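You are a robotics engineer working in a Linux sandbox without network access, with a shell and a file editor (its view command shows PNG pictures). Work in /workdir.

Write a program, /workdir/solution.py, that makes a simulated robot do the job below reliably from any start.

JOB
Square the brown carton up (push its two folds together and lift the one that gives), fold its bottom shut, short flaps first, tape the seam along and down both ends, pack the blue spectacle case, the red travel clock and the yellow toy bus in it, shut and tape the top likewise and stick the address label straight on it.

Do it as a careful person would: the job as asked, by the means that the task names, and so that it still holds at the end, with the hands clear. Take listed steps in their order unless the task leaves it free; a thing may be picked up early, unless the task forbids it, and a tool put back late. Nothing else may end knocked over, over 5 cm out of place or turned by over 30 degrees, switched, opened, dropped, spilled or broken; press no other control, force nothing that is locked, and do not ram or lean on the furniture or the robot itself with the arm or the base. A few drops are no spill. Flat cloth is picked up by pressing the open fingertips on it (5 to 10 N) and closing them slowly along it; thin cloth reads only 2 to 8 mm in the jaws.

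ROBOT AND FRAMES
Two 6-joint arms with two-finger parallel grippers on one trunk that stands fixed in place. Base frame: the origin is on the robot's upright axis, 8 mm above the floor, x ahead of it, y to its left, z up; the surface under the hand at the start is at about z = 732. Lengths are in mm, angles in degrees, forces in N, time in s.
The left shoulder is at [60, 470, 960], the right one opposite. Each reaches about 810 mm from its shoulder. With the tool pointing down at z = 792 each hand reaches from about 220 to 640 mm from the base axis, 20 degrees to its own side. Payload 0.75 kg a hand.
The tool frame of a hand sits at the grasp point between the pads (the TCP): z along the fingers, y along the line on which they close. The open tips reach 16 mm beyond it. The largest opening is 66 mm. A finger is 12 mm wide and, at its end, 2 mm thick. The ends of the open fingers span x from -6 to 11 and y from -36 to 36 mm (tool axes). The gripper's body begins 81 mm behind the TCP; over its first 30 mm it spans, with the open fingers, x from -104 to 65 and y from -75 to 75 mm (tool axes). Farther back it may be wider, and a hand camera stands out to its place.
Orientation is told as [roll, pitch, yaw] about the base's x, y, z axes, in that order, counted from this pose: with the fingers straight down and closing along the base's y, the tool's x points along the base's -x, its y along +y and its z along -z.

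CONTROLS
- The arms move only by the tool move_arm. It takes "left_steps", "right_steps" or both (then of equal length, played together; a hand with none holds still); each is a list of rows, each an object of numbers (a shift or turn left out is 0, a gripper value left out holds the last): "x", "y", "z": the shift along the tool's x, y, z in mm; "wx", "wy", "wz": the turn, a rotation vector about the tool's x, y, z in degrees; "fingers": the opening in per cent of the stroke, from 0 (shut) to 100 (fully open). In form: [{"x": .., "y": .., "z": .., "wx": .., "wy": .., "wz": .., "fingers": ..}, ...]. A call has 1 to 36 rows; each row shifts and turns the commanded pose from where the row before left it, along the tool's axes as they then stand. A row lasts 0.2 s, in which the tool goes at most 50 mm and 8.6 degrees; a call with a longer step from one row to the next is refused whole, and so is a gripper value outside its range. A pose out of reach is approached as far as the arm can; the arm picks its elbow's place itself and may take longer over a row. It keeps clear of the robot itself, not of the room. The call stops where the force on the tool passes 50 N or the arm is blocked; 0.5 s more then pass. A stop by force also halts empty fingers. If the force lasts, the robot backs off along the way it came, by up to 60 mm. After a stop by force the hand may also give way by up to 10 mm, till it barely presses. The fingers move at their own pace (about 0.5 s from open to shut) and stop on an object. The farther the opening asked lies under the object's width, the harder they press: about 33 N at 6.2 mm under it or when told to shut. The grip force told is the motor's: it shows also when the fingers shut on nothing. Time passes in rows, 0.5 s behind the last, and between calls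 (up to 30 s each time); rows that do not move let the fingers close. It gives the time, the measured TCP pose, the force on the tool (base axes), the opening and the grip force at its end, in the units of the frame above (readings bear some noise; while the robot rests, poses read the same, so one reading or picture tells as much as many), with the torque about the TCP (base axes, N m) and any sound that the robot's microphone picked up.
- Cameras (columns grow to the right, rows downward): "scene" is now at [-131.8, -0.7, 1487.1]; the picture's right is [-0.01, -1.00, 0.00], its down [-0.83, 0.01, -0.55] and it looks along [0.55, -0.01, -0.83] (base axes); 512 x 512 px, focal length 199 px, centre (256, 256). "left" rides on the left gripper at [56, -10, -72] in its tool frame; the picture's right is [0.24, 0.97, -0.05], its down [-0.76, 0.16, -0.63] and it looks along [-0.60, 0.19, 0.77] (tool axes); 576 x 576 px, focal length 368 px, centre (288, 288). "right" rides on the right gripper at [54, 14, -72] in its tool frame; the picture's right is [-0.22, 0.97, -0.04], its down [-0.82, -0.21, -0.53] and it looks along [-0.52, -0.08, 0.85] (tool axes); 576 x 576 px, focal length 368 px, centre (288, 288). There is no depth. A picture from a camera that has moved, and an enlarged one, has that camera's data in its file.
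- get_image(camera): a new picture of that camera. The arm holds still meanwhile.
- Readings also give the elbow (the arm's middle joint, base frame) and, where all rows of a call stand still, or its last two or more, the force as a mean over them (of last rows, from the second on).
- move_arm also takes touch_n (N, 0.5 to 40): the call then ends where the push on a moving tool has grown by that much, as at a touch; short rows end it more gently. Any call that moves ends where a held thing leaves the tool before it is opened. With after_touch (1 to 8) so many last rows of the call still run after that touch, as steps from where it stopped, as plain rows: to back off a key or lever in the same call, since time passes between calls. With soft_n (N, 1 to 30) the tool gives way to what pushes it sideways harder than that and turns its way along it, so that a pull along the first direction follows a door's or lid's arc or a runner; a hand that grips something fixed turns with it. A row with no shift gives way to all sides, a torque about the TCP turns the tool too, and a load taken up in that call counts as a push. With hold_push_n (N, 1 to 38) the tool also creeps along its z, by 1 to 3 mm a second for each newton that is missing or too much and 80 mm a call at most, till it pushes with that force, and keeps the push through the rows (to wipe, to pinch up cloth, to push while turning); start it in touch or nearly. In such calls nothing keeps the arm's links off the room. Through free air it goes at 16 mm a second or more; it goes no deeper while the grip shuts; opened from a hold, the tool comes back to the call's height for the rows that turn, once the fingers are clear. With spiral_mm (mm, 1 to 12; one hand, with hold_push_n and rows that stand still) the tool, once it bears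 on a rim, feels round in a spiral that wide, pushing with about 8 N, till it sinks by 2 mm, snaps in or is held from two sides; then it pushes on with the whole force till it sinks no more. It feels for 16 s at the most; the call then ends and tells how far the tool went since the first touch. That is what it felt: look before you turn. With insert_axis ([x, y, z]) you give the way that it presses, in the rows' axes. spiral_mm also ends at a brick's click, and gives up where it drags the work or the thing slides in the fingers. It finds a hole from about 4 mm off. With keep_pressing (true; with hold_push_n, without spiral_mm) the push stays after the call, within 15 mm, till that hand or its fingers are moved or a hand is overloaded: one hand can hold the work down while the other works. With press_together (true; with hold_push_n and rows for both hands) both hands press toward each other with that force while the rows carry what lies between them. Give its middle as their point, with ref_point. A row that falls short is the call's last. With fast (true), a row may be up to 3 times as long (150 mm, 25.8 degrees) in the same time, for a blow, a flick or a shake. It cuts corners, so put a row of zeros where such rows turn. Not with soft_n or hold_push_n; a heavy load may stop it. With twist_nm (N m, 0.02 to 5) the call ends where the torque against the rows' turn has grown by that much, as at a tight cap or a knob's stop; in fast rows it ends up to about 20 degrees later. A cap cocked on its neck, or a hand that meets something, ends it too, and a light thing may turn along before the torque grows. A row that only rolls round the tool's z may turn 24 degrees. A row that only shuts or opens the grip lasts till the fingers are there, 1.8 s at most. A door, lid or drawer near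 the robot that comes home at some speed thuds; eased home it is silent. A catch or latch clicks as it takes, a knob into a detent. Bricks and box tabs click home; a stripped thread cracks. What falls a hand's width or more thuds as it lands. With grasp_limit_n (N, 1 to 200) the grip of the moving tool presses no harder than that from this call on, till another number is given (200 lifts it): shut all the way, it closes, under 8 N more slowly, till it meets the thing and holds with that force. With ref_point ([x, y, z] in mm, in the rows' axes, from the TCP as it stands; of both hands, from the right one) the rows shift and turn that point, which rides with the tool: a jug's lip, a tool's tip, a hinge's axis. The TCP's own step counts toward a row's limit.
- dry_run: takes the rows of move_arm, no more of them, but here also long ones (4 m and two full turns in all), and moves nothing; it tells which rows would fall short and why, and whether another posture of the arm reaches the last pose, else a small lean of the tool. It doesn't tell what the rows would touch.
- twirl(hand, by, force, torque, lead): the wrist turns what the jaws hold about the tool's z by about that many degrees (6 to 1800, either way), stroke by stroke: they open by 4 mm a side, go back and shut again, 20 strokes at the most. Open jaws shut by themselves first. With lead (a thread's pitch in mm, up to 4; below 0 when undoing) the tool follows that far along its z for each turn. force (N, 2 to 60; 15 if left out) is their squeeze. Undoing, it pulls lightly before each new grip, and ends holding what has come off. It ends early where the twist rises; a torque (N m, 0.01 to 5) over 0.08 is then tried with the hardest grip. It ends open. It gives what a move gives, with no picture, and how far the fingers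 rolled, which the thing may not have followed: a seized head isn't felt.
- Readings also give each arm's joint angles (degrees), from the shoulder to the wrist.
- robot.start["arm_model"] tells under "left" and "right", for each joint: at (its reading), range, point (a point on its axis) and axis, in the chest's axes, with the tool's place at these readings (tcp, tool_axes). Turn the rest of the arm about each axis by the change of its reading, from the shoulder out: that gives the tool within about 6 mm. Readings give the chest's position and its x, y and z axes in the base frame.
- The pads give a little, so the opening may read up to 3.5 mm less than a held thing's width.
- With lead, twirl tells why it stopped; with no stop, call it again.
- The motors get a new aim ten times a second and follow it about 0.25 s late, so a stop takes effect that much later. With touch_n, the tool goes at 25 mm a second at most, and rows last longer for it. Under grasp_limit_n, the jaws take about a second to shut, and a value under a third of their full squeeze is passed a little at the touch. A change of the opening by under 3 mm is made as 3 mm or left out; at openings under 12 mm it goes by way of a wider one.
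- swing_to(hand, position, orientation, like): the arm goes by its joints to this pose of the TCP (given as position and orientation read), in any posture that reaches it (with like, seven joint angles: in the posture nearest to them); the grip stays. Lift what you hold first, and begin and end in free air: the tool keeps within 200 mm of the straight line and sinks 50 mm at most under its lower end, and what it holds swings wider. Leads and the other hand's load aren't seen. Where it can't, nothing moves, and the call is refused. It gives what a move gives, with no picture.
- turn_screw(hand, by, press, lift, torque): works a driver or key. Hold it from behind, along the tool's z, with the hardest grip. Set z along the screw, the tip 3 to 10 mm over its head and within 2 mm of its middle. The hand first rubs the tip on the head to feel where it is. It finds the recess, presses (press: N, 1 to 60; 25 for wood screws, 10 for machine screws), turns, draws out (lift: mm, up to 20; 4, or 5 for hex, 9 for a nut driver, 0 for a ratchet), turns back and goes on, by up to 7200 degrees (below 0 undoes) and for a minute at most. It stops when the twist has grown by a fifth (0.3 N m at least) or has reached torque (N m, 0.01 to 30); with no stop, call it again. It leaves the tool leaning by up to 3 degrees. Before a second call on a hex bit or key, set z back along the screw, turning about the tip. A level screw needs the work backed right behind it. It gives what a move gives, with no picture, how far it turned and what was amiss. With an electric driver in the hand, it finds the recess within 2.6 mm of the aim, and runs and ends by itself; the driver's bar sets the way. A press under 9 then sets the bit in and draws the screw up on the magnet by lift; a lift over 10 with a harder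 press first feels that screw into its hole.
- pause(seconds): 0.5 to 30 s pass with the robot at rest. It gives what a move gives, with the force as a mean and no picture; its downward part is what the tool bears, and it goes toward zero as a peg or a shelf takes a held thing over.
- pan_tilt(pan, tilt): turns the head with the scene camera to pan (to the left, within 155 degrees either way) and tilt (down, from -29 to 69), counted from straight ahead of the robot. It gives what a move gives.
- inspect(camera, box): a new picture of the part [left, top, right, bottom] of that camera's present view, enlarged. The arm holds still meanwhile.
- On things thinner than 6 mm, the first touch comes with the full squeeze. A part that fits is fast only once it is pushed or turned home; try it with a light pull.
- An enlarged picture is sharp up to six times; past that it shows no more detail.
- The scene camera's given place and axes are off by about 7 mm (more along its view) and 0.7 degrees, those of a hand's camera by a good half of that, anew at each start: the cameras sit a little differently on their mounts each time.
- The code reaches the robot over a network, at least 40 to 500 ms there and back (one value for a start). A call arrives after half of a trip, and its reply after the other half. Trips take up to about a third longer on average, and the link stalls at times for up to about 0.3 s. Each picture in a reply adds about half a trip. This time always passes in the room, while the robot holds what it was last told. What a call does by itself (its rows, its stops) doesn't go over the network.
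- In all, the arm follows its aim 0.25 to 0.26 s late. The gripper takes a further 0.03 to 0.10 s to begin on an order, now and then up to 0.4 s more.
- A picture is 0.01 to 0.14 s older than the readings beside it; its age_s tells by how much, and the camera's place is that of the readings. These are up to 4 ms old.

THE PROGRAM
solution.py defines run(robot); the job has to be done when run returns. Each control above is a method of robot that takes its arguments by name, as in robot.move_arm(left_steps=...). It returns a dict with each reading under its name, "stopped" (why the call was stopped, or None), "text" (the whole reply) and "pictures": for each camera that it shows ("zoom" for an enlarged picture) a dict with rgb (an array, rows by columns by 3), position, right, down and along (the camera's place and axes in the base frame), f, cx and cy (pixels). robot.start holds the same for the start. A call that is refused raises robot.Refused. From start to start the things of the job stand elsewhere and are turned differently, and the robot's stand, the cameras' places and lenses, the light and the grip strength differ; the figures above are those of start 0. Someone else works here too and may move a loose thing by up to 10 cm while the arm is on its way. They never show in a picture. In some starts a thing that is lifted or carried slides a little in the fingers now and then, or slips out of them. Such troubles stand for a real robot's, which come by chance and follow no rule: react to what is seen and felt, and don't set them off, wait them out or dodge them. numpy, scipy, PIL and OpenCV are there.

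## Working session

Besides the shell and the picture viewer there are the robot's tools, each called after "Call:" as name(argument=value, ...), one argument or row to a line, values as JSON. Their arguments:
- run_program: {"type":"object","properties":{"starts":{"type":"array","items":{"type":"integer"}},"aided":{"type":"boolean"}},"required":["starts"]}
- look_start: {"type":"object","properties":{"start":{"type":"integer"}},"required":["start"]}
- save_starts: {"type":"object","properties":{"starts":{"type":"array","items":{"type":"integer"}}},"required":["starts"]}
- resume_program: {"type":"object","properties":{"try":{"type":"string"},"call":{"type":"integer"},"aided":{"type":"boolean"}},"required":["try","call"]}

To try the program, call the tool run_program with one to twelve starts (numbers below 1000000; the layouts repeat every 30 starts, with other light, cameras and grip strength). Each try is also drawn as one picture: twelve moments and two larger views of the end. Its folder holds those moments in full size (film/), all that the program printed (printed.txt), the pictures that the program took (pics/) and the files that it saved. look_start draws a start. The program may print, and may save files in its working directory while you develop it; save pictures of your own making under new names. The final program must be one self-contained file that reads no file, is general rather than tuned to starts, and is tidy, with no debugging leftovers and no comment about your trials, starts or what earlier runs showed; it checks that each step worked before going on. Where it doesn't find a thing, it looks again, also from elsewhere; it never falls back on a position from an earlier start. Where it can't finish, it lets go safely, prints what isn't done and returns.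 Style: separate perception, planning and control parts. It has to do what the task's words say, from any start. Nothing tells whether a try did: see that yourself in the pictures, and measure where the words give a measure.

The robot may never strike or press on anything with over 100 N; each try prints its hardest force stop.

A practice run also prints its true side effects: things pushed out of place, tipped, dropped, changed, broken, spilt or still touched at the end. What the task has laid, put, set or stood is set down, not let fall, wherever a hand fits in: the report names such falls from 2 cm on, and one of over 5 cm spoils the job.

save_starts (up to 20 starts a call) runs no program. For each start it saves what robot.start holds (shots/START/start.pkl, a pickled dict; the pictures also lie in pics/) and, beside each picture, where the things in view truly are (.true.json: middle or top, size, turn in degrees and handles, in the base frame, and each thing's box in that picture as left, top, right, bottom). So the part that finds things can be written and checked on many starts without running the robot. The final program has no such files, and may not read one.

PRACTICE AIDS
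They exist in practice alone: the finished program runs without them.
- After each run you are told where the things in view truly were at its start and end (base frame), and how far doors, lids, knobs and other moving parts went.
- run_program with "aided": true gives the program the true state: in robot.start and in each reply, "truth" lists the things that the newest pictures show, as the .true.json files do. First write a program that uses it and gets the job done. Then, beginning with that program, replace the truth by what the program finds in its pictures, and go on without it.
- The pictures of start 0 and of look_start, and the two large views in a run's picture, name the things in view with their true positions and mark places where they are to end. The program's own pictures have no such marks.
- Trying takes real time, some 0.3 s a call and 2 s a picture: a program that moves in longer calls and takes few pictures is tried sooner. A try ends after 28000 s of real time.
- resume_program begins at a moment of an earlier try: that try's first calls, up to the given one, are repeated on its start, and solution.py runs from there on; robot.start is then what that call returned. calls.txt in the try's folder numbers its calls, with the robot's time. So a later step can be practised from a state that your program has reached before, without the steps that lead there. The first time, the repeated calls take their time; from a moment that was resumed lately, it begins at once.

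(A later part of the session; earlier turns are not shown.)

```bash
cd /workdir; sed -n 150,260p src/n_hands.py; sed -n 1,185p src/r_job.py; cat dev/stubs.py
```

```text
        self.rig.move(rest=1, **{side: Goal()})
        self.rig.grip(**{side: width})

    def straddle(self, side, kind, pose, width):
        """Bring the open fingers down on either side of a thing."""
        self.travel(side, from_above(pose)[0], width)
        if self.scene.is_gone(kind):
            raise Mishap(f'the {kind.name} is not where it was')
        if not self.rig.move(step=8, **{side: pose}) or self.arms[side].shortfall[2] < -6:
            self.withdraw(side, 80)
            raise Mishap(f'a finger came down on the {kind.name}')

    def pick_up(self, thing, grasp):
        """Take an item in the left hand."""
        self.scene.things[thing.kind] = thing
        pose = thing.pose @ grasp
        self.straddle('left', thing.kind, pose, WIDEST)
        self.grasp('left', thing.kind, Load.held_by(pose, [thing.box], ITEM_WEIGHT), thing.size[1])
        self.shift({'left': 50 * UP}, step=12)
        self.check_hold('left')

    def put_down(self, thing, place, grasp):
        self.travel('left', (place @ grasp).shifted(30 * UP))
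        self.set_down('left', place @ grasp, 9)
        self.release('left', WIDEST)
        self.scene.things[thing.kind] = thing._replace(pose=place)
        self.withdraw('left', 60)
        self.find(thing.kind)

    def pull_nearer(self, thing):
        plan = plan_pull(self.scene, thing)
        if not plan:
            raise Trouble(f'the {thing.kind.name} is out of reach')
        place, way = plan.option
        self.drag({'left': way})
        self.scene.things[thing.kind] = thing._replace(pose=place)

    @persistent
    def put_aside(self, kind):
        """Bring an item to a free place on the left, within easy reach."""
        thing = self.find(kind)
        plan = plan_aside(self.scene, thing)
        if not plan:
            self.pull_nearer(thing)
            raise Mishap(f'the {kind.name} had to be pulled nearer')
        grasp, place = plan.option
        self.pick_up(thing, grasp)
        self.put_down(thing, place, grasp)

    def clear_site(self, options, slacks):
        """Choose among some places for the carton, and put aside the items that are in the way there."""
        for _ in range(5):
            place, in_the_way = choose_place(self.scene, options, slacks)
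            log('site', f0([*place.base.p[:2], place.base.yaw]), *[k.name.split()[1] for k in in_the_way])
            if not in_the_way:
                return place
            self.put_aside(in_the_way[0])
        raise Trouble('there is no room to work on the table')

    def show_fingers(self):
        """Show the fingertips to the head's camera in several postures."""
        seen = dict.fromkeys(SIDES, 0)
        for pair in SHOWN:
            poses = {side: tip_pose(place[:3], tool_axes(*place[3:])) for side, place in zip(SIDES, pair)}
            poses = {side: pose for side, pose in poses.items()
                     if Room(side, self.scene.boxes()).gaps(self.arms[side].inverse(pose)).min() > 25}
            if len(poses) < 2 or min(seen.values()) >= 5:
                continue
            self.travel_both({side: Goal(pose, WIDEST) for side, pose in poses.items()})
            left, right = (arm.tip for arm in self.arms.values())
            picture = self.rig.raw_view((left + right) / 2, norm(left - right) / 2 + 100)
            for side, arm in self.arms.items():
                seen[side] += self.rig.calibration.see_fingers(picture, side, arm.q_read, arm.width)
        if min(seen.values()) < 2:
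            raise Trouble('the fingertips are not to be seen')
        self.rig.calibration.solve()

    def touch_table(self, side, near):
        arm, plan = self.arms[side], plan_touch(self.scene, side, near)
        if not plan:
            return
        first = 8 if self.rig.calibration.touches else 28
        self.travel(side, plan.option[0].shifted(45 * UP), 0)
        for height in range(first, -40, -4):
            before = arm.tip[2]
            self.rig.move(step=12, **{side: plan.option[0].shifted(height * UP)})
            if before - arm.tip[2] < 1.5 and arm.shortfall[2] < -3.5:
                self.rig.calibration.touches.append((side, arm.q_read))
                self.rig.calibration.solve()
                break
        self.rig.move(**{side: plan.option[0].shifted(45 * UP)})

    def get_ready(self):
        """Find the things, and bring camera, arms and table into one frame."""
        for side in SIDES:
            self.rig.swing(side, PARKED[side])
        self.rig.turn_head(*self.HEAD)
        self.survey()
        self.show_fingers()
        for side, places in (('right', ((380, -40), (330, -480))), ('left', ((330, 260), (340, 0)))):
            for near in places:
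                self.touch_table(side, near)
            self.park(side)
        if not self.rig.calibration.touches:
            raise Trouble('the table is not to be felt')
        self.survey()


class Taping(Folding):
    """Taping the seam with the gun in the right hand, while the left holds the carton."""

    gun_home = None     # where the gun lay when it was taken
    gun_grasps = ()     # the tool's pose in the gun's frame: as last seen, and as it was at first

    def take_gun(self, grasp):
        gun = self.scene.things[GUN]
        self.straddle('right', GUN, gun.pose @ grasp, 54)
        self.grasp('right', GUN, gun_load(grasp), 26)
        self.gun_home, self.gun_grasps = self.gun_home or gun, [grasp, grasp]
        self.shift({'right': 100 * UP}, step=20)
        self.check_hold('right')

    def lay_gun(self, place):
        """Put the gun down; False if the hand cannot get there."""
        grasp = best_of(self.gun_grasps, lambda grasp: 3 * gun_slack(self.scene, place, grasp)).option
        if grasp:
            self.travel('right', (place @ grasp).shifted(50 * UP))
            self.set_down('right', place @ grasp, 11)
            self.release('right', 54)
            self.scene.things[GUN] = self.scene.things[GUN]._replace(pose=place)
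            self.withdraw('right', 70)
        return bool(grasp)

    def move_gun(self, place):
        grasp = place and plan_gun_grasp(self.scene, [self.scene.things[GUN].pose, place], (20, 10, 0, 30, -10)).option
        if not grasp:
            raise Trouble('the tape gun is out of reach')
        self.take_gun(grasp)
        self.lay_gun(place)

    @persistent
    def wield_gun(self):
        """Hold the gun upright beside the carton and see how it sits in the jaws."""
        arm = self.arms['right']
        if 'right' not in self.held:
            grasp = plan_gun_grasp(self.scene, [self.find(GUN).pose], GUN_LEANS).option
            if not grasp:
                self.move_gun(plan_gun_rest(self.scene).option)
                raise Mishap('the tape gun had to be laid ready')
            self.take_gun(grasp)
        grasp = self.gun_grasps[0]
        self.travel('right', BESIDE_RIGHT_END.goal(self.scene.carton, grasp).pose)
        gun = self.from_elsewhere(lambda: self.scene.look_at_gun(arm.pose @ grasp.inverse()))
        if not gun:
            raise Trouble('the tape gun is not to be seen in the hand')
        self.gun_grasps[0] = grasp = gun.inverse() @ arm.pose
        arm.load = gun_load(grasp)
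        if taping_slack(self.scene.carton, self.scene.boxes(), grasp) <= 0:
            self.put_gun_down()
            raise Mishap('the tape gun has turned in the jaws')

    def put_gun_down(self):
        if 'right' in self.held and not self.lay_gun(self.gun_home.pose):
            rest = plan_gun_rest(self.scene).option
            if not (rest and self.lay_gun(rest)):
                raise Trouble('there is no place for the tape gun')

    @persistent
    def put_gun_back(self):
        self.put_gun_down()
        gun, home = self.find(GUN), self.gun_home
        if norm(gun.middle - home.middle) > 20 or gun.pose.gap(home.pose)[1] > 10:
            self.move_gun(home.pose)
            raise Mishap('the tape gun was not at its place')
        self.gun_home = None

    def hold_down(self, planner):
        """Press on the long flaps with the left hand till they lie flat."""
        above, down = planner(self.scene.carton, self.scene.boxes()).option
        self.travel('left', above.pose, above.width)
        for more in (0, 6, 12):
            self.rig.move(step=8, rest=1, left=down._replace(push=down.push - more * UP))
            if abs(self.arms['left'].shortfall[2]) < 6:
                return
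        raise Mishap('the long flaps do not lie flat')

    def roll_along(self, stretches):
        """Press the roller along each stretch; go over it again, and harder, if no tape is heard to come off."""
        carton, grasp = self.scene.carton, self.gun_grasps[0]
        for stretch in stretches:
            for effort, tracks in ((1.0, stretch), (1.3, stretch[-2:])):
                self.rig.heard.clear()
                rolled = self.rig.move(step=6, turn=3, right=[track.goal(carton, grasp, effort) for track in tracks])
                self.check_hold('right')
                if not rolled or norm(self.arms['right'].shortfall) > 22:
                    raise Mishap('the roller has left its way')
                if 'rip' in self.rig.heard:
                    break

    def cut_tape(self):
        for track in CUTS:
            if 'snap' not in self.rig.heard[-1:]:
                self.rig.move(step=8, turn=2, right=track.goal(self.scene.carton, self.gun_grasps[0], 0.7))

    @persistent
    def tape_seam(self):
        if least(functools.partial(closing_slacks, self.scene, boxes=self.scene.boxes()))(self.scene.carton) <= 0:
            self.put_gun_down()
        carton = self.settle(closing_slacks)
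        self.wield_gun()
        self.travel('left', *plan_seam_hold(carton, self.scene.boxes()).option[0][:2])
        self.check_unmoved(self.find_carton(carton, ['left'], shear=0).base, carton.base)
        self.scene.carton, grasp = carton, self.gun_grasps[0]
        self.hold_down(plan_seam_hold)
        self.rig.move(step=12, right=[UP_AND_OVER[0][0].goal(carton, grasp, off=off) for off in (25, 5)])
        self.roll_along(UP_AND_OVER)
        self.scene.carton = carton = carton._replace(flaps=np.full(4, 90.0))
        self.shift({'left': 30 * UP}, step=10)
        self.hold_down(plan_side_hold)
        self.roll_along(ON_AND_DOWN)
        self.cut_tape()
        self.rig.move(step=10, right=[track.goal(carton, grasp) for track in AWAY])
        self.shift({'left': 30 * UP}, step=10)
        self.park('left')
        self.wield_gun()
        self.put_gun_back()
        self.check_tape()

    def check_tape(self):
        plan = plan_end_view(self.look_over(self.scene.carton), self.scene.boxes())
        if not self.scene.seam_is_taped():
            raise Mishap('the tape has gaps')
        if plan:
            self.travel('right', plan.option, WIDEST)
            if not self.scene.right_end_is_taped(self.rig.hand_view('right')):
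                raise Mishap('the tape does not reach down the right end')


class Packing(Taping):
    """Putting the items in."""

    @persistent
    def pack_item(self, kind):
        scene = self.scene
        if self.scene.is_packed(kind):
            scene.taken.add(kind)
            return
        self.settle(filling_slacks)
        plan = plan_packing(scene, self.find(kind))
        if not plan:
            self.put_aside(kind)
            raise Mishap(f'the {kind.name} had to be laid ready')
        thing, lean = plan.option
        grasp = item_grasp(thing, lean)
        self.pick_up(thing, grasp)
        for _ in range(3):
            planned = scene.carton
            if packing_slack(planned, scene.fixtures(), thing, lean) <= 0:
                self.put_down(thing, thing.pose, grasp)
                raise Mishap('the carton has been moved out of reach')
            self.travel('left', (packed_pose(planned, thing, lean) @ grasp).shifted(195 * UP))
            if self.find_carton(planned, shear=0).base.gap(planned.base)[0] < 10 and not self.stood_back:
                break
        tool = packed_pose(planned, thing, lean) @ grasp
        self.rig.move(step=12, left=tool.shifted(30 * UP))
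        self.check_hold('left')
        self.set_down('left', tool, 16)
        self.release('left', min(self.arms['left'].width + 11, WIDEST))
        self.rig.move(step=10, left=[tool @ upright(0, 0, -35, 0), tool.shifted(190 * UP)])
        self.look_over(planned)
        if not scene.is_packed(kind):
            raise Mishap(f'the {kind.name} is not in the carton')
        scene.taken.add(kind)

    def pack(self):
        for kind in ITEMS:
            self.pack_item(kind)


class Labelling(Packing):
    """Sticking the label on: the left hand lays it down, the right one presses it."""

    @persistent
    def take_label(self):
        self.look_over(self.scene.carton)
        self.find(LABEL)
        grip = plan_label(self.scene, self.settle(labelling_slacks), self.scene.boxes()).option
        near, before, *onto, peeled, lifted = grip.taking(self.scene)
        self.travel('left', near, 30)
        if self.scene.is_gone(LABEL):
            raise Mishap('the label is not where it was')
        self.rig.move(step=6, left=[before, *onto])
        self.rig.grip(left=0)
job.check_hold=lambda *a:True
sc.look_at_gun=lambda g:g
sc.seam_is_taped=lambda:True
sc.look_at_label=lambda g:Thing(LABEL,g,np.ones(3),1)
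def _mk():
    done=set(); rel=job.release
    def release(side,w):
        if side=='left' and sc.carton.box.distance(job.arms['left'].tip)<0: done.add(job.held[side][0])
        rel(side,w)
    job.release=release; sc.is_packed=lambda k:k in done
_mk()
sc.is_gone=lambda k:False
sc.right_end_is_taped=lambda p:True
job.rig.hand_view=lambda s:None
sc.look_at_label=lambda g:g
```

```bash
cd /workdir/dev; python3 - <<'E'
from sub import *
sub('h_','''def choose_ways(''','''def raised(side, pose, height):
    """A pose with the fingertips straight above another's, and the hand leaning as far as its reach asks."""
    arm, tip = Kinematics(side), pose.at(TIP) + height * UP
    outward = rot_z(heading(tip - arm.shoulder))
    poses = [tip_pose(tip, outward @ rot_y(-lean) @ outward.T @ pose.R) for lean in range(0, 25, 3)]
    return best_of(poses, lambda each: arm.margin(arm.inverse(each)) / 6).option or poses[0]


def choose_ways(''')
between('n_','    def withdraw','    def back_off','''    def withdraw(self, side, height):
        self.rig.move(step=15, **{side: raised(side, self.arms[side].aim, height)})

''')
between('k_','def packing_slack','def plan_packing','''def packing_way(carton, thing, lean):
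    """The left hand's poses from above the flaps down to an item's place."""
    tool = packed_pose(carton, thing, lean) @ item_grasp(thing, lean)
    return [raised('left', tool, 195), raised('left', tool, 120), tool.shifted(30 * UP), tool]


def packing_slack(carton, boxes, thing, lean):
    return Room('left', boxes).slack(packing_way(carton, thing, lean)[2:])


''')
sub('r_','''            self.travel('left', (packed_pose(planned, thing, lean) @ grasp).shifted(195 * UP))
''','''            high, entering, low, tool = packing_way(planned, thing, lean)
            self.travel('left', high)
''')
sub('r_','''        tool = packed_pose(planned, thing, lean) @ grasp
        self.rig.move(step=12, left=tool.shifted(30 * UP))
''','''        self.rig.move(step=12, left=[entering, low])
''')
sub('r_','left=[tool @ upright(0, 0, -35, 0), tool.shifted(190 * UP)])','left=[tool @ upright(0, 0, -35, 0), entering, high])')
sub('i_','''    return [upright(400 + x, y - 125, table, yaw - 40)
            for x, y, yaw in around(either_way(80, 20), either_way(80, 20), either_way(18, 6))]''','''    return [upright(395 + x, y - 90, table, yaw - 44)
            for x, y, yaw in around(either_way(75, 15), either_way(80, 20), either_way(15, 5))]''')
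sub('j_','''    yield scene.edge_distance(carton._replace(flaps=np.zeros(4)).box.corners()).min() / 20 - 0.2
''','''    yield standing_slack(scene, carton)
''')
sub('k_','''    yield scene.edge_distance(carton.box.corners()).min() / 20 - 0.2
''','''    yield standing_slack(scene, carton)
''')
sub('j_','''def closing_slacks(''','''def standing_slack(scene, carton):
    """How well the carton stands on the table. At need, one corner may jut out a little."""
    return scene.edge_distance(carton.base.at(grid((-END, END), (-SIDE, SIDE), (0,)))).min() / 50 + 0.7


def closing_slacks(''')
between('j_','def plan_gun_grasp','def plan_gun_rest','''def gun_grasps(leans):
    """Grasps on the handle. Where the wrist needs it, they are a little askew."""
    return (Pose(GUN_GRIP, rot_z(turn) @ rot_x(cant) @ gun_grasp(lean).R)
            for lean, turn, cant in around(leans, either_way(12, 4), either_way(8, 8)))


def plan_gun_move(scene, place):
    """A grasp with which the gun can be laid elsewhere."""
    places = scene.things[GUN].pose, place
    return best_of(gun_grasps((20, 10, 0, 30, -10)), least(lambda grasp: (gun_slack(scene, at, grasp) for at in places)))


def plan_gun_grasp(scene):
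    """A grasp with which the gun can be picked up and led along the seam."""
    def slacks(grasp):
        yield gun_slack(scene, scene.things[GUN].pose, grasp)
        yield 2 * taping_slack(scene.carton, scene.boxes(but=[GUN]), grasp)

    return best_of(gun_grasps(GUN_LEANS), least(slacks))


''')
sub('r_','plan_gun_grasp(self.scene, [self.scene.things[GUN].pose, place], (20, 10, 0, 30, -10)).option','plan_gun_move(self.scene, place).option')
sub('r_','''            grasp = plan_gun_grasp(self.scene, [self.find(GUN).pose], GUN_LEANS).option
''','''            self.find(GUN)
            grasp = plan_gun_grasp(self.scene).option
''')
sub('r_','self.gun_grasps','self.gun_seats',0); sub('r_','    gun_grasps = ()','    gun_seats = () ')
E
cat > why.py <<'E'
# exec'd into lib by sim.py: histogram of the first failing slack line in choose_place
import collections
_least=least; WHY=collections.Counter()
def _where(g):
    while g.gi_yieldfrom is not None: g=g.gi_yieldfrom
    f=g.gi_frame; import linecache
    return linecache.getline(f.f_code.co_filename,f.f_lineno).strip()[6:70]+str(getattr(f.f_locals.get('plan'),'__name__',''))+str(f.f_locals.get('side',''))
def least(slacks):
    def slack(option):
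        lowest=1.0; g=slacks(option)
        for value in g:
            lowest=min(lowest,float(value))
            if lowest<=0: WHY[_where(g)]+=1; break
        return lowest
    return slack
_cp=choose_place
def choose_place(scene,options,slacks):
    WHY.clear()
    try:
        r=_cp(scene,options,slacks); log('WHY ok',f0([*r[0].base.p[:2],r[0].base.yaw]),f1(list(slacks(r[0],scene.boxes(ITEMS))))); return r
    except Trouble:
        for k,v in WHY.most_common(12): log('WHY',v,k)
        raise
E
for s in 6 9 15 18 20 24 26; do OMP_NUM_THREADS=1 python3 sim.py square_up: $s -v why.py 2>&1 | grep -a "^WHY\|^$s " | cut -c1-200 > /tmp/o$s.txt & if (( $(jobs -r | wc -l) >= 2 )); then wait -n; fi; done; wait; for s in 6 9 15 18 20 24 26; do cat /tmp/o$s.txt; done
```

```text
WHY 1337 plan_lift_by_flap(shapes[1], site, boxes).slack
WHY 824 rooms['left'].blocks.gaps(np.vstack([shape.outline() for shape i
WHY 300 scene.edge_distance(moved.base.at([(0, 0, 0), (LENGTH + WIDTH, 0
WHY 224 rooms['left'].slack([BACKSTOP.pose(moved)])
WHY 204 scene.edge_distance(moved.middle) / 50 - 1.2
WHY 142 Kinematics('left').margin(Kinematics('left').inverse(FOLD_GRIPS[
WHY 81 all((blocks.gaps(start.toward(dragged_at(moved), share).at(point
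WHY 75 rooms['right'].slack([right.pose(shape) for shape in shapes])
WHY 74 plan_bending_place(scene, moved, opening.option['right'], boxes)
WHY 20 opening.slack - 0.1
6 16s sim0 [432, 28, -78]  TROUBLE there is no room to work on the table @square_up>make_room>plan_flat_place>choose_place>choose_place 
WHY 1784 plan_lift_by_flap(shapes[1], site, boxes).slack
WHY 894 rooms['left'].blocks.gaps(np.vstack([shape.outline() for shape i
WHY 656 rooms['left'].slack([BACKSTOP.pose(moved)])
WHY 286 all((blocks.gaps(start.toward(dragged_at(moved), share).at(point
WHY 122 Kinematics('left').margin(Kinematics('left').inverse(FOLD_GRIPS[
WHY 94 plan_bending_place(scene, moved, opening.option['right'], boxes)
WHY 71 scene.edge_distance(moved.base.at([(0, 0, 0), (LENGTH + WIDTH, 0
WHY 50 scene.edge_distance(moved.middle) / 50 - 1.2
WHY 44 opening.slack - 0.1
9 21s sim0 [321, -185, -80]  TROUBLE there is no room to work on the table @square_up>make_room>plan_flat_place>choose_place>choose_place 
WHY 1010 plan_lift_by_flap(shapes[1], site, boxes).slack
WHY 783 rooms['left'].blocks.gaps(np.vstack([shape.outline() for shape i
WHY 324 all((blocks.gaps(start.toward(dragged_at(moved), share).at(point
WHY 286 rooms['left'].slack([BACKSTOP.pose(moved)])
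WHY 123 Kinematics('left').margin(Kinematics('left').inverse(FOLD_GRIPS[
WHY 59 plan_bending_place(scene, moved, opening.option['right'], boxes)
WHY 58 scene.edge_distance(moved.base.at([(0, 0, 0), (LENGTH + WIDTH, 0
WHY 53 opening.slack - 0.1
WHY 29 scene.edge_distance(moved.middle) / 50 - 1.2
WHY 16 rooms['right'].slack([right.pose(shape) for shape in shapes])
15 12s sim0 [313, -322, -111]  TROUBLE there is no room to work on the table @square_up>make_room>plan_flat_place>choose_place>choose_place 
WHY 429 all((blocks.gaps(start.toward(dragged_at(moved), share).at(point
WHY 124 Kinematics('left').margin(Kinematics('left').inverse(FOLD_GRIPS[
WHY 77 rooms['left'].slack([BACKSTOP.pose(moved)])
WHY 76 rooms['left'].blocks.gaps(np.vstack([shape.outline() for shape i
WHY 39 scene.edge_distance(moved.base.at([(0, 0, 0), (LENGTH + WIDTH, 0
WHY 27 plan_lift_by_flap(shapes[1], site, boxes).slack
WHY 20 opening.slack - 0.1
WHY 5 plan_bending_place(scene, moved, opening.option['right'], boxes)
18 1s sim0 [395, -125, -96]  TROUBLE there is no room to work on the table @square_up>make_room>plan_flat_place>choose_place>choose_place 
WHY 1636 plan_lift_by_flap(shapes[1], site, boxes).slack
WHY 414 rooms['left'].blocks.gaps(np.vstack([shape.outline() for shape i
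WHY 312 scene.edge_distance(moved.base.at([(0, 0, 0), (LENGTH + WIDTH, 0
WHY 259 rooms['left'].slack([BACKSTOP.pose(moved)])
WHY 248 scene.edge_distance(moved.middle) / 50 - 1.2
WHY 122 Kinematics('left').margin(Kinematics('left').inverse(FOLD_GRIPS[
WHY 107 rooms['right'].slack([right.pose(shape) for shape in shapes])
WHY 89 all((blocks.gaps(start.toward(dragged_at(moved), share).at(point
WHY 74 plan_bending_place(scene, moved, opening.option['right'], boxes)
WHY 20 opening.slack - 0.1
20 18s sim0 [429, -74, -71]  TROUBLE there is no room to work on the table @square_up>make_room>plan_flat_place>choose_place>choose_place 
WHY 1914 plan_lift_by_flap(shapes[1], site, boxes).slack
WHY 355 rooms['left'].slack([BACKSTOP.pose(moved)])
WHY 309 scene.edge_distance(moved.base.at([(0, 0, 0), (LENGTH + WIDTH, 0
WHY 175 scene.edge_distance(moved.middle) / 50 - 1.2
WHY 173 rooms['left'].blocks.gaps(np.vstack([shape.outline() for shape i
WHY 155 rooms['right'].slack([right.pose(shape) for shape in shapes])
WHY 124 Kinematics('left').margin(Kinematics('left').inverse(FOLD_GRIPS[
WHY 90 all((blocks.gaps(start.toward(dragged_at(moved), share).at(point
WHY 77 plan_bending_place(scene, moved, opening.option['right'], boxes)
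WHY 17 opening.slack - 0.1
24 22s sim0 [520, -107, -121]  TROUBLE there is no room to work on the table @square_up>make_room>plan_flat_place>choose_place>choose_place 
WHY 394 all((blocks.gaps(start.toward(dragged_at(moved), share).at(point
WHY 142 Kinematics('left').margin(Kinematics('left').inverse(FOLD_GRIPS[
WHY 81 scene.edge_distance(moved.base.at([(0, 0, 0), (LENGTH + WIDTH, 0
26 0s sim0 [251, -25, -82]  TROUBLE there is no room to work on the table @square_up>make_room>plan_flat_place>choose_place>choose_place 
```

```bash
cd /workdir/dev; python3 - <<'E'
from sub import *
sub('i_','''    rooms, site = {side: Room(side, boxes, FOLD_WIDTHS[side]) for side in SIDES}, sites(scene.table)[0]
''','''    rooms = {side: Room(side, boxes, FOLD_WIDTHS[side]) for side in SIDES}
    site = upright(385, -125, scene.table, -42)
''')
sub('i_','around(either_way(30, 15), (25, 35), (0, 180))','around(either_way(45, 15), (25, 35), (0, 180))')
sub('i_','range(-180, 130, 30)','range(-180, 130, 20)')
sub('i_','''needed = np.minimum(blocks.gaps(start.at(points)) - 3, 10)''','''needed = np.minimum(blocks.gaps(start.at(points)) - 3, 7)''')
E
cat > w.sh <<'E'
#!/bin/bash
# w.sh STEPS starts... : why-histograms
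cd /workdir/dev; st=$1; shift
for s in "$@"; do OMP_NUM_THREADS=1 python3 sim.py $st $s -v why.py 2>&1 | grep -a "^WHY\|^$s \|^Once\|Error" | cut -c1-250 > /tmp/o$s.txt & if (( $(jobs -r | wc -l) >= 2 )); then wait -n; fi; done; wait; for s in "$@"; do uniq /tmp/o$s.txt | sed 's/1\.0/1/g; s/, /,/g'; done
E
bash w.sh square_up: 6 9 15 18 20 24 26 1
```

```text
WHY ok [432,28,-78] [1.7,1.6,1,0.9,0.9]
WHY ok [425,-130,-39] [0.5,0.4,4.0,2.0,1.1,1.1,1,1,0.7]
WHY ok [425,-90,-44] [1,4.0,0.5,1,0.4,3.2,1.1,2.1,2.4,1,1,1.7]
6 11s sim738 [425,-90,-44]   
WHY ok [320,-160,-80] [1.2,1.1,1,0.9,0.8]
WHY ok [320,-167,-80] [0.8,1.1,1,0.7,0.8]
WHY ok [350,-110,-44] [1,0.5,0.4,2.0,3.1,3.3,1,1,1.5]
WHY ok [350,-110,-49] [0.7,0.8,1.2,1,0.5,0.7,1,2.1,3.3,1,1,1.2]
Once more,since the spectacle case had to be pulled nearer.
Once more,since the spectacle case had to be laid ready.
WHY 2940 at_feeder.slack(grip.taking(scene))
WHY 1210 Room(side,boxes).slack([hold.goal(side),hold.goal(side,off=18left
WHY 709 Room(side,boxes).slack([hold.goal(side),hold.goal(side,off=18right
WHY 407 plan_squeeze(site,boxes,0).slack
WHY 171 Blocks(boxes).gaps(carton.outline()).min() / 20
WHY 105 plan_label(scene,carton,boxes).slack
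WHY 11 standing_slack(scene,carton)
9 23s sim731 [350,-110,-49]  TROUBLE there is no room to work on the table @stick_label>lay_label>take_label>settle>bring_to_site>clear_site>choose_place>choose_place 
WHY ok [320,-160,-90] [0.8,1.3,1,0.7,0.8]
WHY ok [320,-164,-91] [0.6,1.3,1,0.5,0.8]
WHY ok [350,-90,-44] [0.7,0.6,0.6,1.9,2.8,3.8,1,1,1]
15 8s sim106 [320,-158,-91]  TROUBLE there is no free way for the right hand @stand_up>travel>route 
WHY ok [360,-120,-90] [1.5,2.2,1,0.7,0.5]
WHY ok [365,-130,-49] [0.9,1.2,0.4,1.9,2.6,1.6,1,1,1.5]
Once more,since the tape gun had to be laid ready.
Once more,since the tape gun was not at its place.
WHY ok [365,-110,-44] [0.8,0.8,0.8,1,1.1,0.6,1.1,2.3,3.5,1,1,0.7]
Once more,since the tape gun had to be laid ready.
Once more,since the tape gun was not at its place.
WHY 3724 at_feeder.slack(grip.taking(scene))
WHY 1239 Room(side,boxes).slack([hold.goal(side),hold.goal(side,off=18left
WHY 287 Blocks(boxes).gaps(carton.outline()).min() / 20
WHY 274 plan_squeeze(site,boxes,0).slack
WHY 256 Room(side,boxes).slack([hold.goal(side),hold.goal(side,off=18right
WHY 133 plan_label(scene,carton,boxes).slack
18 16s sim803 [365,-110,-44]  TROUBLE there is no room to work on the table @stick_label>lay_label>take_label>settle>bring_to_site>clear_site>choose_place>choose_place 
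WHY ok [440,-60,-90] [1.6,1.6,1,0.9,0.8]
WHY ok [425,-130,-39] [1,0.4,5.0,2.2,2.0,1.9,0.9,1,0.9]
WHY ok [425,-90,-44] [1,4.9,0.4,1,0.4,4.0,1.4,2.2,2.3,1,1,1.7]
20 10s sim341 [425,-90,-44]  TROUBLE the spectacle case is out of reach @pack>pack_item>put_aside>pull_nearer 
WHY ok [420,-80,-100] [0.7,1,1,0.6,0.9]
WHY ok [420,-60,-100] [1.5,1,1,0.9,0.9]
WHY ok [425,-130,-39] [1,0.6,5.0,2.2,2.1,2.0,1,1,0.4]
WHY ok [425,-90,-44] [1,5.4,0.4,1,0.4,4.3,1.3,2.2,2.4,1,1,1.7]
24 14s sim803 [425,-90,-44]   
WHY ok [320,-20,-90] [1.4,0.8,1,0.1,0.7]
WHY ok [395,-150,-49] [0.7,1.5,0.9,2.0,1.4,0.3,1,1,1.6]
WHY ok [365,-110,-49] [0.7,0.4,0.8,1,0.9,0.4,0.9,1.9,3.0,1,1,0.9]
26 14s sim785 [365,-110,-49]   HIT left label square_up>take_folds; HIT left label square_up>overbend>press_folds
WHY ok [320,-160,-60] [1.1,2.3,1,0.9,0.6]
WHY ok [311,-167,-59] [0.9,2.1,1,0.8,0.4]
WHY ok [350,-170,-39] [0.4,1.7,1.5,2.3,1.6,2.1,1,1,0.6]
WHY ok [350,-110,-49] [0.5,0.5,0.7,1,1.9,0.4,0.9,2.0,3.4,1,1,0.7]
Once more,since the toy bus had to be pulled nearer.
WHY ok [350,-110,-49] [0.5,0.5,0.7,1,1.9,0.4,0.9,2.0,3.4,1,1,0.7]
WHY ok [380,-170,-44] [1,2.4,1,4.5,0.7,0.9]
1 24s sim846 [380,-170,-44]   
```

```bash
cd /workdir/dev; python3 - <<'E'
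from lib import *
import glob,json
for st in (20,22):
    for f in glob.glob(f'/workdir/shots/{st}/pics/*scene*.true.json'):
        t=json.load(open(f)); t=t['things'] if isinstance(t,dict) else t
        print(st,[(x['name'],x.get('centre'),x.get('yaw')) for x in t if 'case' in x['name'] or 'label' in x['name']])
last=None
for f in sorted(glob.glob('/workdir/runs/069_start20/p*.pkl')):
    t=pickle.load(open(f,'rb'))['truth'].get('blue spectacle case')
    if t and t['centre']!=last: last=t['centre']; print(f[-30:],last,t['yaw'])
# any disturbances in all runs so far
for d in sorted(glob.glob('/workdir/runs/0[4-7]*')):
    seen={}
    for f in sorted(glob.glob(d+'/p[0-9]*.pkl')):
        try: T=pickle.load(open(f,'rb'))['truth']
        except Exception: continue
        if not isinstance(T,dict): continue
        for n,t in T.items():
            if n in ('blue spectacle case','red travel clock','yellow toy bus','red tape gun','label feeder','brown carton') and 'centre' in t and int(os.path.basename(f)[1:4])<62:
                if n in seen and norm(np.subtract(seen[n][0],t['centre']))>12: print(d[-12:],os.path.basename(f),n,seen[n],t['centre'],t.get('yaw'))
                seen[n]=t['centre'],t.get('yaw')
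E
bash s.sh 069_start20 | grep -v touch_table | head -24
```

```text
20 [('blue spectacle case', [442.0, 22.0, 764.0], -80.0), ('address label', [596.0, 77.0, 822.0], -83.0), ('label feeder', [621.0, 81.0, 784.0], -83.0)]
22 [('blue spectacle case', [206.0, 353.0, 757.0], 89.0), ('address label', [486.0, 161.0, 815.0], -65.0), ('label feeder', [510.0, 172.0, 777.0], -65.0)]
s/069_start20/p006_genexpr.pkl [442.0, 22.0, 764.0] -80.0
s/069_start20/p053_genexpr.pkl [530.0, 52.0, 764.0] -76.0
/056_start17 p055_genexpr.pkl blue spectacle case ([341.0, 110.0, 768.0], -87.0) [423.0, 107.0, 768.0] -89.0
/069_start18 p061_look_at_carton.pkl brown carton ([395.0, -230.0, 745.0], -96.0) [341.0, -222.0, 745.0] -91.0
/069_start20 p053_genexpr.pkl blue spectacle case ([442.0, 22.0, 764.0], -80.0) [530.0, 52.0, 764.0] -76.0
/069_start20 p061_look_at_carton.pkl brown carton ([463.0, -174.0, 749.0], -72.0) [444.0, -171.0, 749.0] -82.0
/069_start24 p054_genexpr.pkl yellow toy bus ([366.0, 2.0, 763.0], 84.0) [337.0, -50.0, 763.0] 81.0
/069_start27 p060_genexpr.pkl yellow toy bus ([356.0, -12.0, 757.0], -134.0) [291.0, -22.0, 757.0] -135.0
## 069_start20
#6 t=6 view genexpr<survey  [463,-174,749] -72 0
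#7 t=6 view genexpr<survey  [463,-174,749] -72 0
#8 t=6 view genexpr<survey  [463,-174,749] -72 0
#53 t=80 view genexpr<survey  [463,-174,749] -72 0
#54 t=80 view genexpr<survey  [463,-174,749] -72 0
#55 t=80 view genexpr<survey  [463,-174,749] -72 0
== get_ready done #55 t=80
#56 t=80 view  [463,-174,749] -72 0
  carton q=0.37 len=3665 [463,-172,749] yaw -71.2 corner 2.5 [0,0,0,0]
#57 t=80 view  [463,-174,749] -72 0
  carton q=0.36 len=3632 [464,-172,749] yaw -71.2 corner 2 [0,0,0,0]
room [-53,2,-19]
#60 drag L [440,-88,781] sf[0,-2,1] F[1,-1,-1] w0 R [439,-256,780] sf[1,1,1] F[1,0,-2] w0
#61 t=105 view [444,-171,749] -82 0
  carton q=0.37 len=2984 [444,-168,749] yaw -81.5 corner 3.2 [0,0,0,0]
#62 t=105 view [444,-171,749] -82 0
  carton q=0.37 len=2922 [445,-169,749] yaw -81.3 corner 2 [0,0,0,0]
room [-39,33,-9]
#65 drag L [418,-58,779] sf[2,-2,2] F[0,0,-1] w0 R [418,-224,779] sf[2,-1,2] F[0,-1,-1] w0
#66 t=117 view [422,-140,749] -88 0
  carton q=0.34 len=2913 [422,-137,749] yaw -87.8 corner 2.9 [0,0,0,0]
#67 t=117 view [422,-140,749] -88 0
  carton q=0.34 len=2862 [423,-137,749] yaw -87.8 corner 2 [0,0,0,0]
```

```bash
cd /workdir/dev; bash s.sh 069_start1 square_up | cut -c1-190; OMP_NUM_THREADS=1 python3 sim.py square_up:stand_up 15 -v | tail -8 | cut -c1-200; grep -n "^1[5-9][0-9] \|^2[0-9][0-9] " ../runs/069_start1/calls.txt | tail -3 | cut -c1-300; ls ../runs/069_start1/film
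```

```text
## 069_start1
== square_up done #142 t=292
#145 t=304 view [371,-285,740] -70 0
  carton q=0.33 len=3632 [366,-284,739] yaw -69.3 corner 79.2 [0,0,0,0]
site [360,-185,-40]
#146 !! move_arm  ["right hand out of reach,approached as far as the arm can: row 25 (row 25: the arm would meet the robot's body; short by 4 mm and 0 degrees)"]
#147 REFUSED swing_to it found no way there; nothing moved
#149 REFUSED swing_to it found no way there; nothing moved
#151 REFUSED swing_to it found no way there; nothing moved
<run_path>.Trouble: the right hand does not get to its place

PRINT FAILED stand_up #151 Trouble('the right hand does not get to its place')
room [24, 47, 6]
room [7, 14, 2]
room [0, 0, 0]
height 0.0
span 13 -1.1
== square_up [320, -158] -91
site [350, -90, -44]
15 8s sim106 [320, -158, -91]  TROUBLE there is no free way for the right hand @stand_up>travel>route 
00_0s.png
01_16s.png
02_33s.png
03_56s.png
04_75s.png
05_100s.png
06_131s.png
07_155s.png
08_187s.png
09_220s.png
10_264s.png
11_314s.png
```

View /workdir/runs/069_start1/film.png

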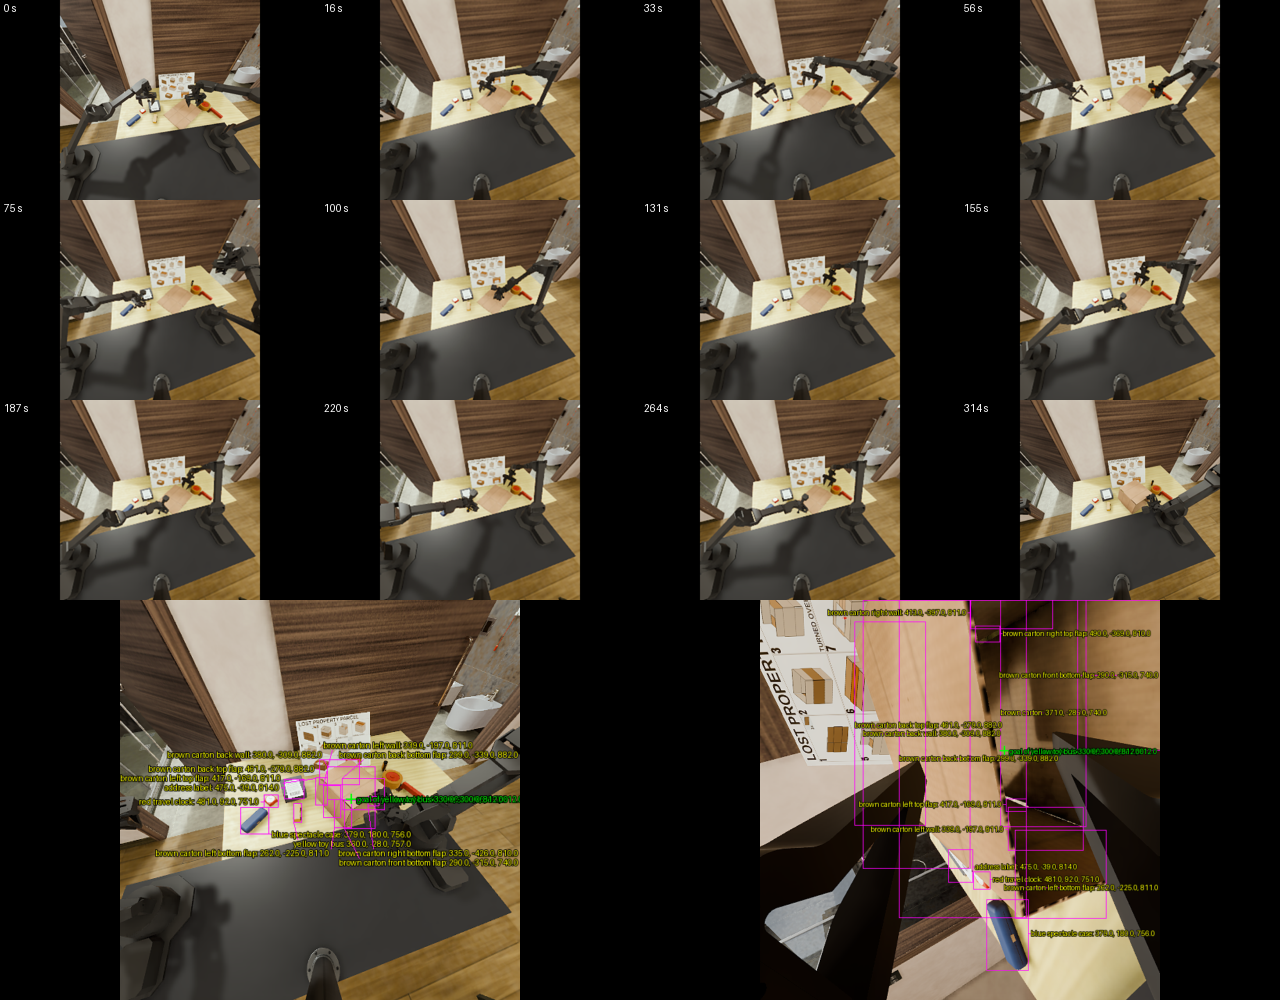

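```bash
cd /workdir/dev; grep -a -B2 -A1 '!!' ../runs/069_start1/log.txt | cut -c1-200 | head -20; ls ../runs/069_start1 | grep -v '^p[0-9]\|^cp'; python3 - <<'E'
from lib import *
import json
L=[json.loads(l) for l in open('/workdir/runs/069_start1/log.jsonl')] if os.path.exists('/workdir/runs/069_start1/log.jsonl') else []
print(len(L)); 
if L: print(str(L[-2])[-1200:])
E
python3 mont.py 2 600 ../runs/069_start1/film/11_314s.png ../start0/pics/000_scene.png
```

```text
  carton q=0.32 len=3358 [349, -270, 739] yaw -57.7 corner 2.0 [0, 0, 0, 0]
room [1, 57, -2]
#62 !! move_arm stopped in row 9 (right hand): the force on the tool passed its limit at 72 N (the readings are from after the stop); the commanded pose is now the me []
#62 drag R [363,-289,753] sf[0,0,0] F[-1,0,1] w0
--
  carton q=0.37 len=2697 [349, -269, 739] yaw -57.5 corner 2.0 [0, 0, 0, 0]
room [0, 56, -2]
#67 !! move_arm stopped in row 8 (right hand): the force on the tool passed its limit at 60 N (the readings are from after the stop); the commanded pose is now the me []
#67 drag R [361,-288,752] sf[0,0,0] F[-1,-1,4] w0
--
  carton q=0.37 len=2696 [350, -268, 739] yaw -57.9 corner 2.0 [0, 0, 0, 0]
room [0, 55, -2]
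#71 !! move_arm stopped in row 9 (right hand): the force on the tool passed its limit at 64 N (the readings are from after the stop); the commanded pose is now the me []
#71 drag R [363,-287,752] sf[0,0,0] F[-1,-2,4] w0
--
  carton q=0.33 len=3632 [366, -284, 739] yaw -69.3 corner 79.2 [0, 0, 0, 0]
site [360, -185, -40]
#146 !! move_arm  ["right hand out of reach, approached as far as the arm can: row 25 (row 25: the arm would meet the robot's body; short by 4.0 mm and 0.0 degrees)"]
#147 REFUSED swing_to it found no way there; nothing moved
calls.txt
film
film.png
log.txt
pics
printed.txt
solution.py
0
```

View /workdir/tmp/m.png

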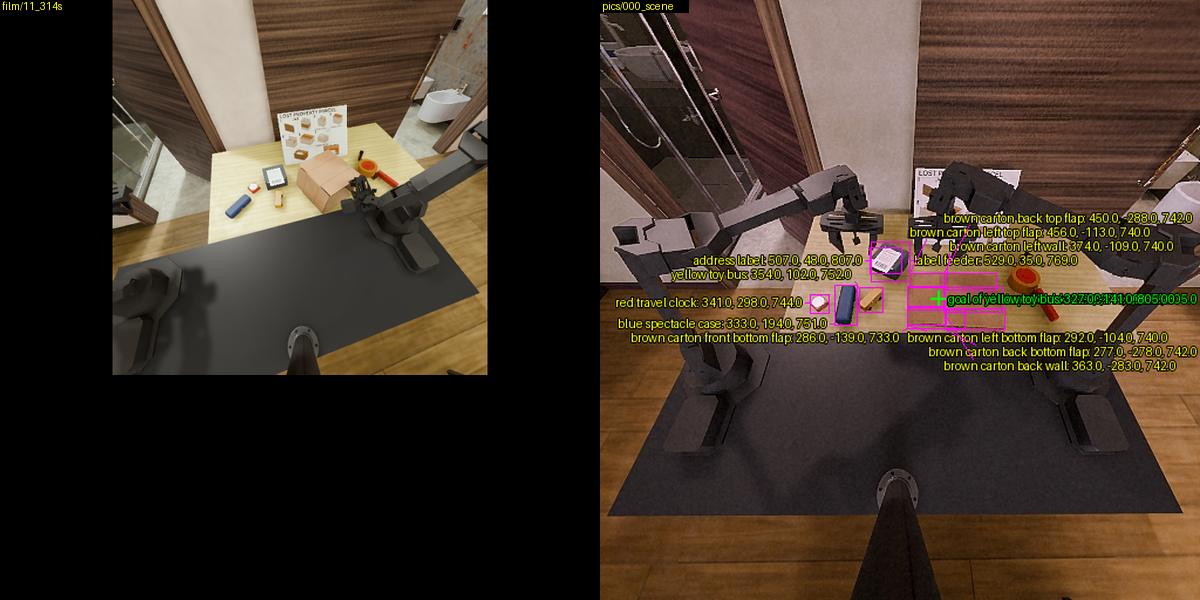

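```bash
cd /workdir/dev; cat cp.py; ls ../runs/069_start1/cp_* | sed 's/.*cp_//' | tr '\n' ' '; cat > t2.py <<'E'
from cp import *
def give(K,q,force):
    tool,points,axes=K.chain(q); J=np.cross(axes,tool.at(TIP)-points)
    return J.T@(J@force/1000/STIFFNESS)
j=load_job('069_start1','59'); sc=j.scene; c=sc.carton
place=c._replace(base=c.base.shifted(vec(0,40,0)))
spots=[dragged_at(e,'left').toward(dragged_at(e),0.6) for e in (c,place)]
K=Kinematics('right'); radial=heading(spots[0].p-K.shoulder); d=unit(spots[1].p-spots[0].p)
for lean in (-10,0,10,20,30,40,50):
    print(lean,[(round(-give(K,q,-UP)[2],2),round(-give(K,q,.9*d-UP)[2],2),round(q[4])) for turn in (30,0,-30,-60) for q in [K.inverse(tip_pose(spots[0].p,tool_axes(radial+turn,lean)))]])
j=load_job('069_start1','144'); sc=j.scene
way=plan_lift_by_flap(sc.carton,upright(360,-185,sc.table,-40),sc.boxes()).option
for p in way[:2]:
    q=K.inverse(p); t,P,_=K.chain(q); print(f0(q),f0(P[3]-K.shoulder),f0(t.p))
    H=t.at(hand_points(50))-K.shoulder; r=norm(H[:,:2],axis=1); 
    for lo,hi in ((-125,-70),(-70,-45),(-45,0),(0,40)):
        m=(H[:,2]>lo)&(H[:,2]<=hi); print(lo,hi,r[m].min() if m.any() else None)
E
python3 t2.py
```

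```text
import sys; sys.path.insert(0,'/workdir/dev')
import lib
from lib import *
class _U(pickle.Unpickler):
    def persistent_load(s,k): return None if k=='robot' else getattr(lib,k)
def load_job(run,name):
    n,d=_U(open(glob.glob(f'/workdir/runs/{run}/cp_{name}.pkl')[0],'rb')).load(); j=Job.__new__(Job); j.__dict__.update(d); return j
106.pkl 107.pkl 108.pkl 111.pkl 123.pkl 124.pkl 125.pkl 126.pkl 129.pkl 141.pkl 144.pkl 5.pkl 55.pkl 56.pkl 57.pkl 58.pkl 59.pkl 6.pkl 62.pkl 63.pkl 67.pkl 7.pkl 71.pkl 76.pkl 88.pkl 89.pkl 90.pkl 91.pkl 94.pkl get_ready.pkl square_up.pkl -10 [(np.float64(0.53), np.float64(0.28), 48), (np.float64(0.53), np.float64(0.28), 49), (np.float64(0.53), np.float64(0.27), 48), (np.float64(0.54), np.float64(0.26), 43)]
0 [(np.float64(0.56), np.float64(0.23), 35), (np.float64(0.56), np.float64(0.23), 35), (np.float64(0.56), np.float64(0.23), 35), (np.float64(0.56), np.float64(0.23), 35)]
10 [(np.float64(0.59), np.float64(0.24), 23), (np.float64(0.6), np.float64(0.21), 20), (np.float64(0.59), np.float64(0.18), 23), (np.float64(0.57), np.float64(0.19), 30)]
20 [(np.float64(0.59), np.float64(0.3), 15), (np.float64(0.67), np.float64(0.22), 4), (np.float64(0.59), np.float64(0.15), 15), (np.float64(0.56), np.float64(0.19), 29)]
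30 [(np.float64(0.64), np.float64(0.26), 20), (np.float64(0.73), np.float64(0.26), 13), (np.float64(0.64), np.float64(0.28), 20), (np.float64(0.57), np.float64(0.26), 34)]
40 [(np.float64(0.69), np.float64(0.33), 33), (np.float64(0.77), np.float64(0.31), 32), (np.float64(0.69), np.float64(0.3), 33), (np.float64(0.6), np.float64(0.34), 42)]
50 [(np.float64(0.71), np.float64(0.43), 48), (np.float64(0.8), np.float64(0.39), 53), (np.float64(0.71), np.float64(0.33), 48), (np.float64(0.64), np.float64(0.42), 51)]
[86, -21, 169, -76, 59, 41] [8, 109, 48] [234, -354, 897]Traceback (most recent call last):
  File "/workdir/dev/t2.py", line 15, in <module>
    H=t.at(hand_points(50))-K.shoulder; r=norm(H[:,:2],axis=1);
                                          ~~~~^^^^^^^^^^^^^^^^
TypeError: norm() got an unexpected keyword argument 'axis'
```

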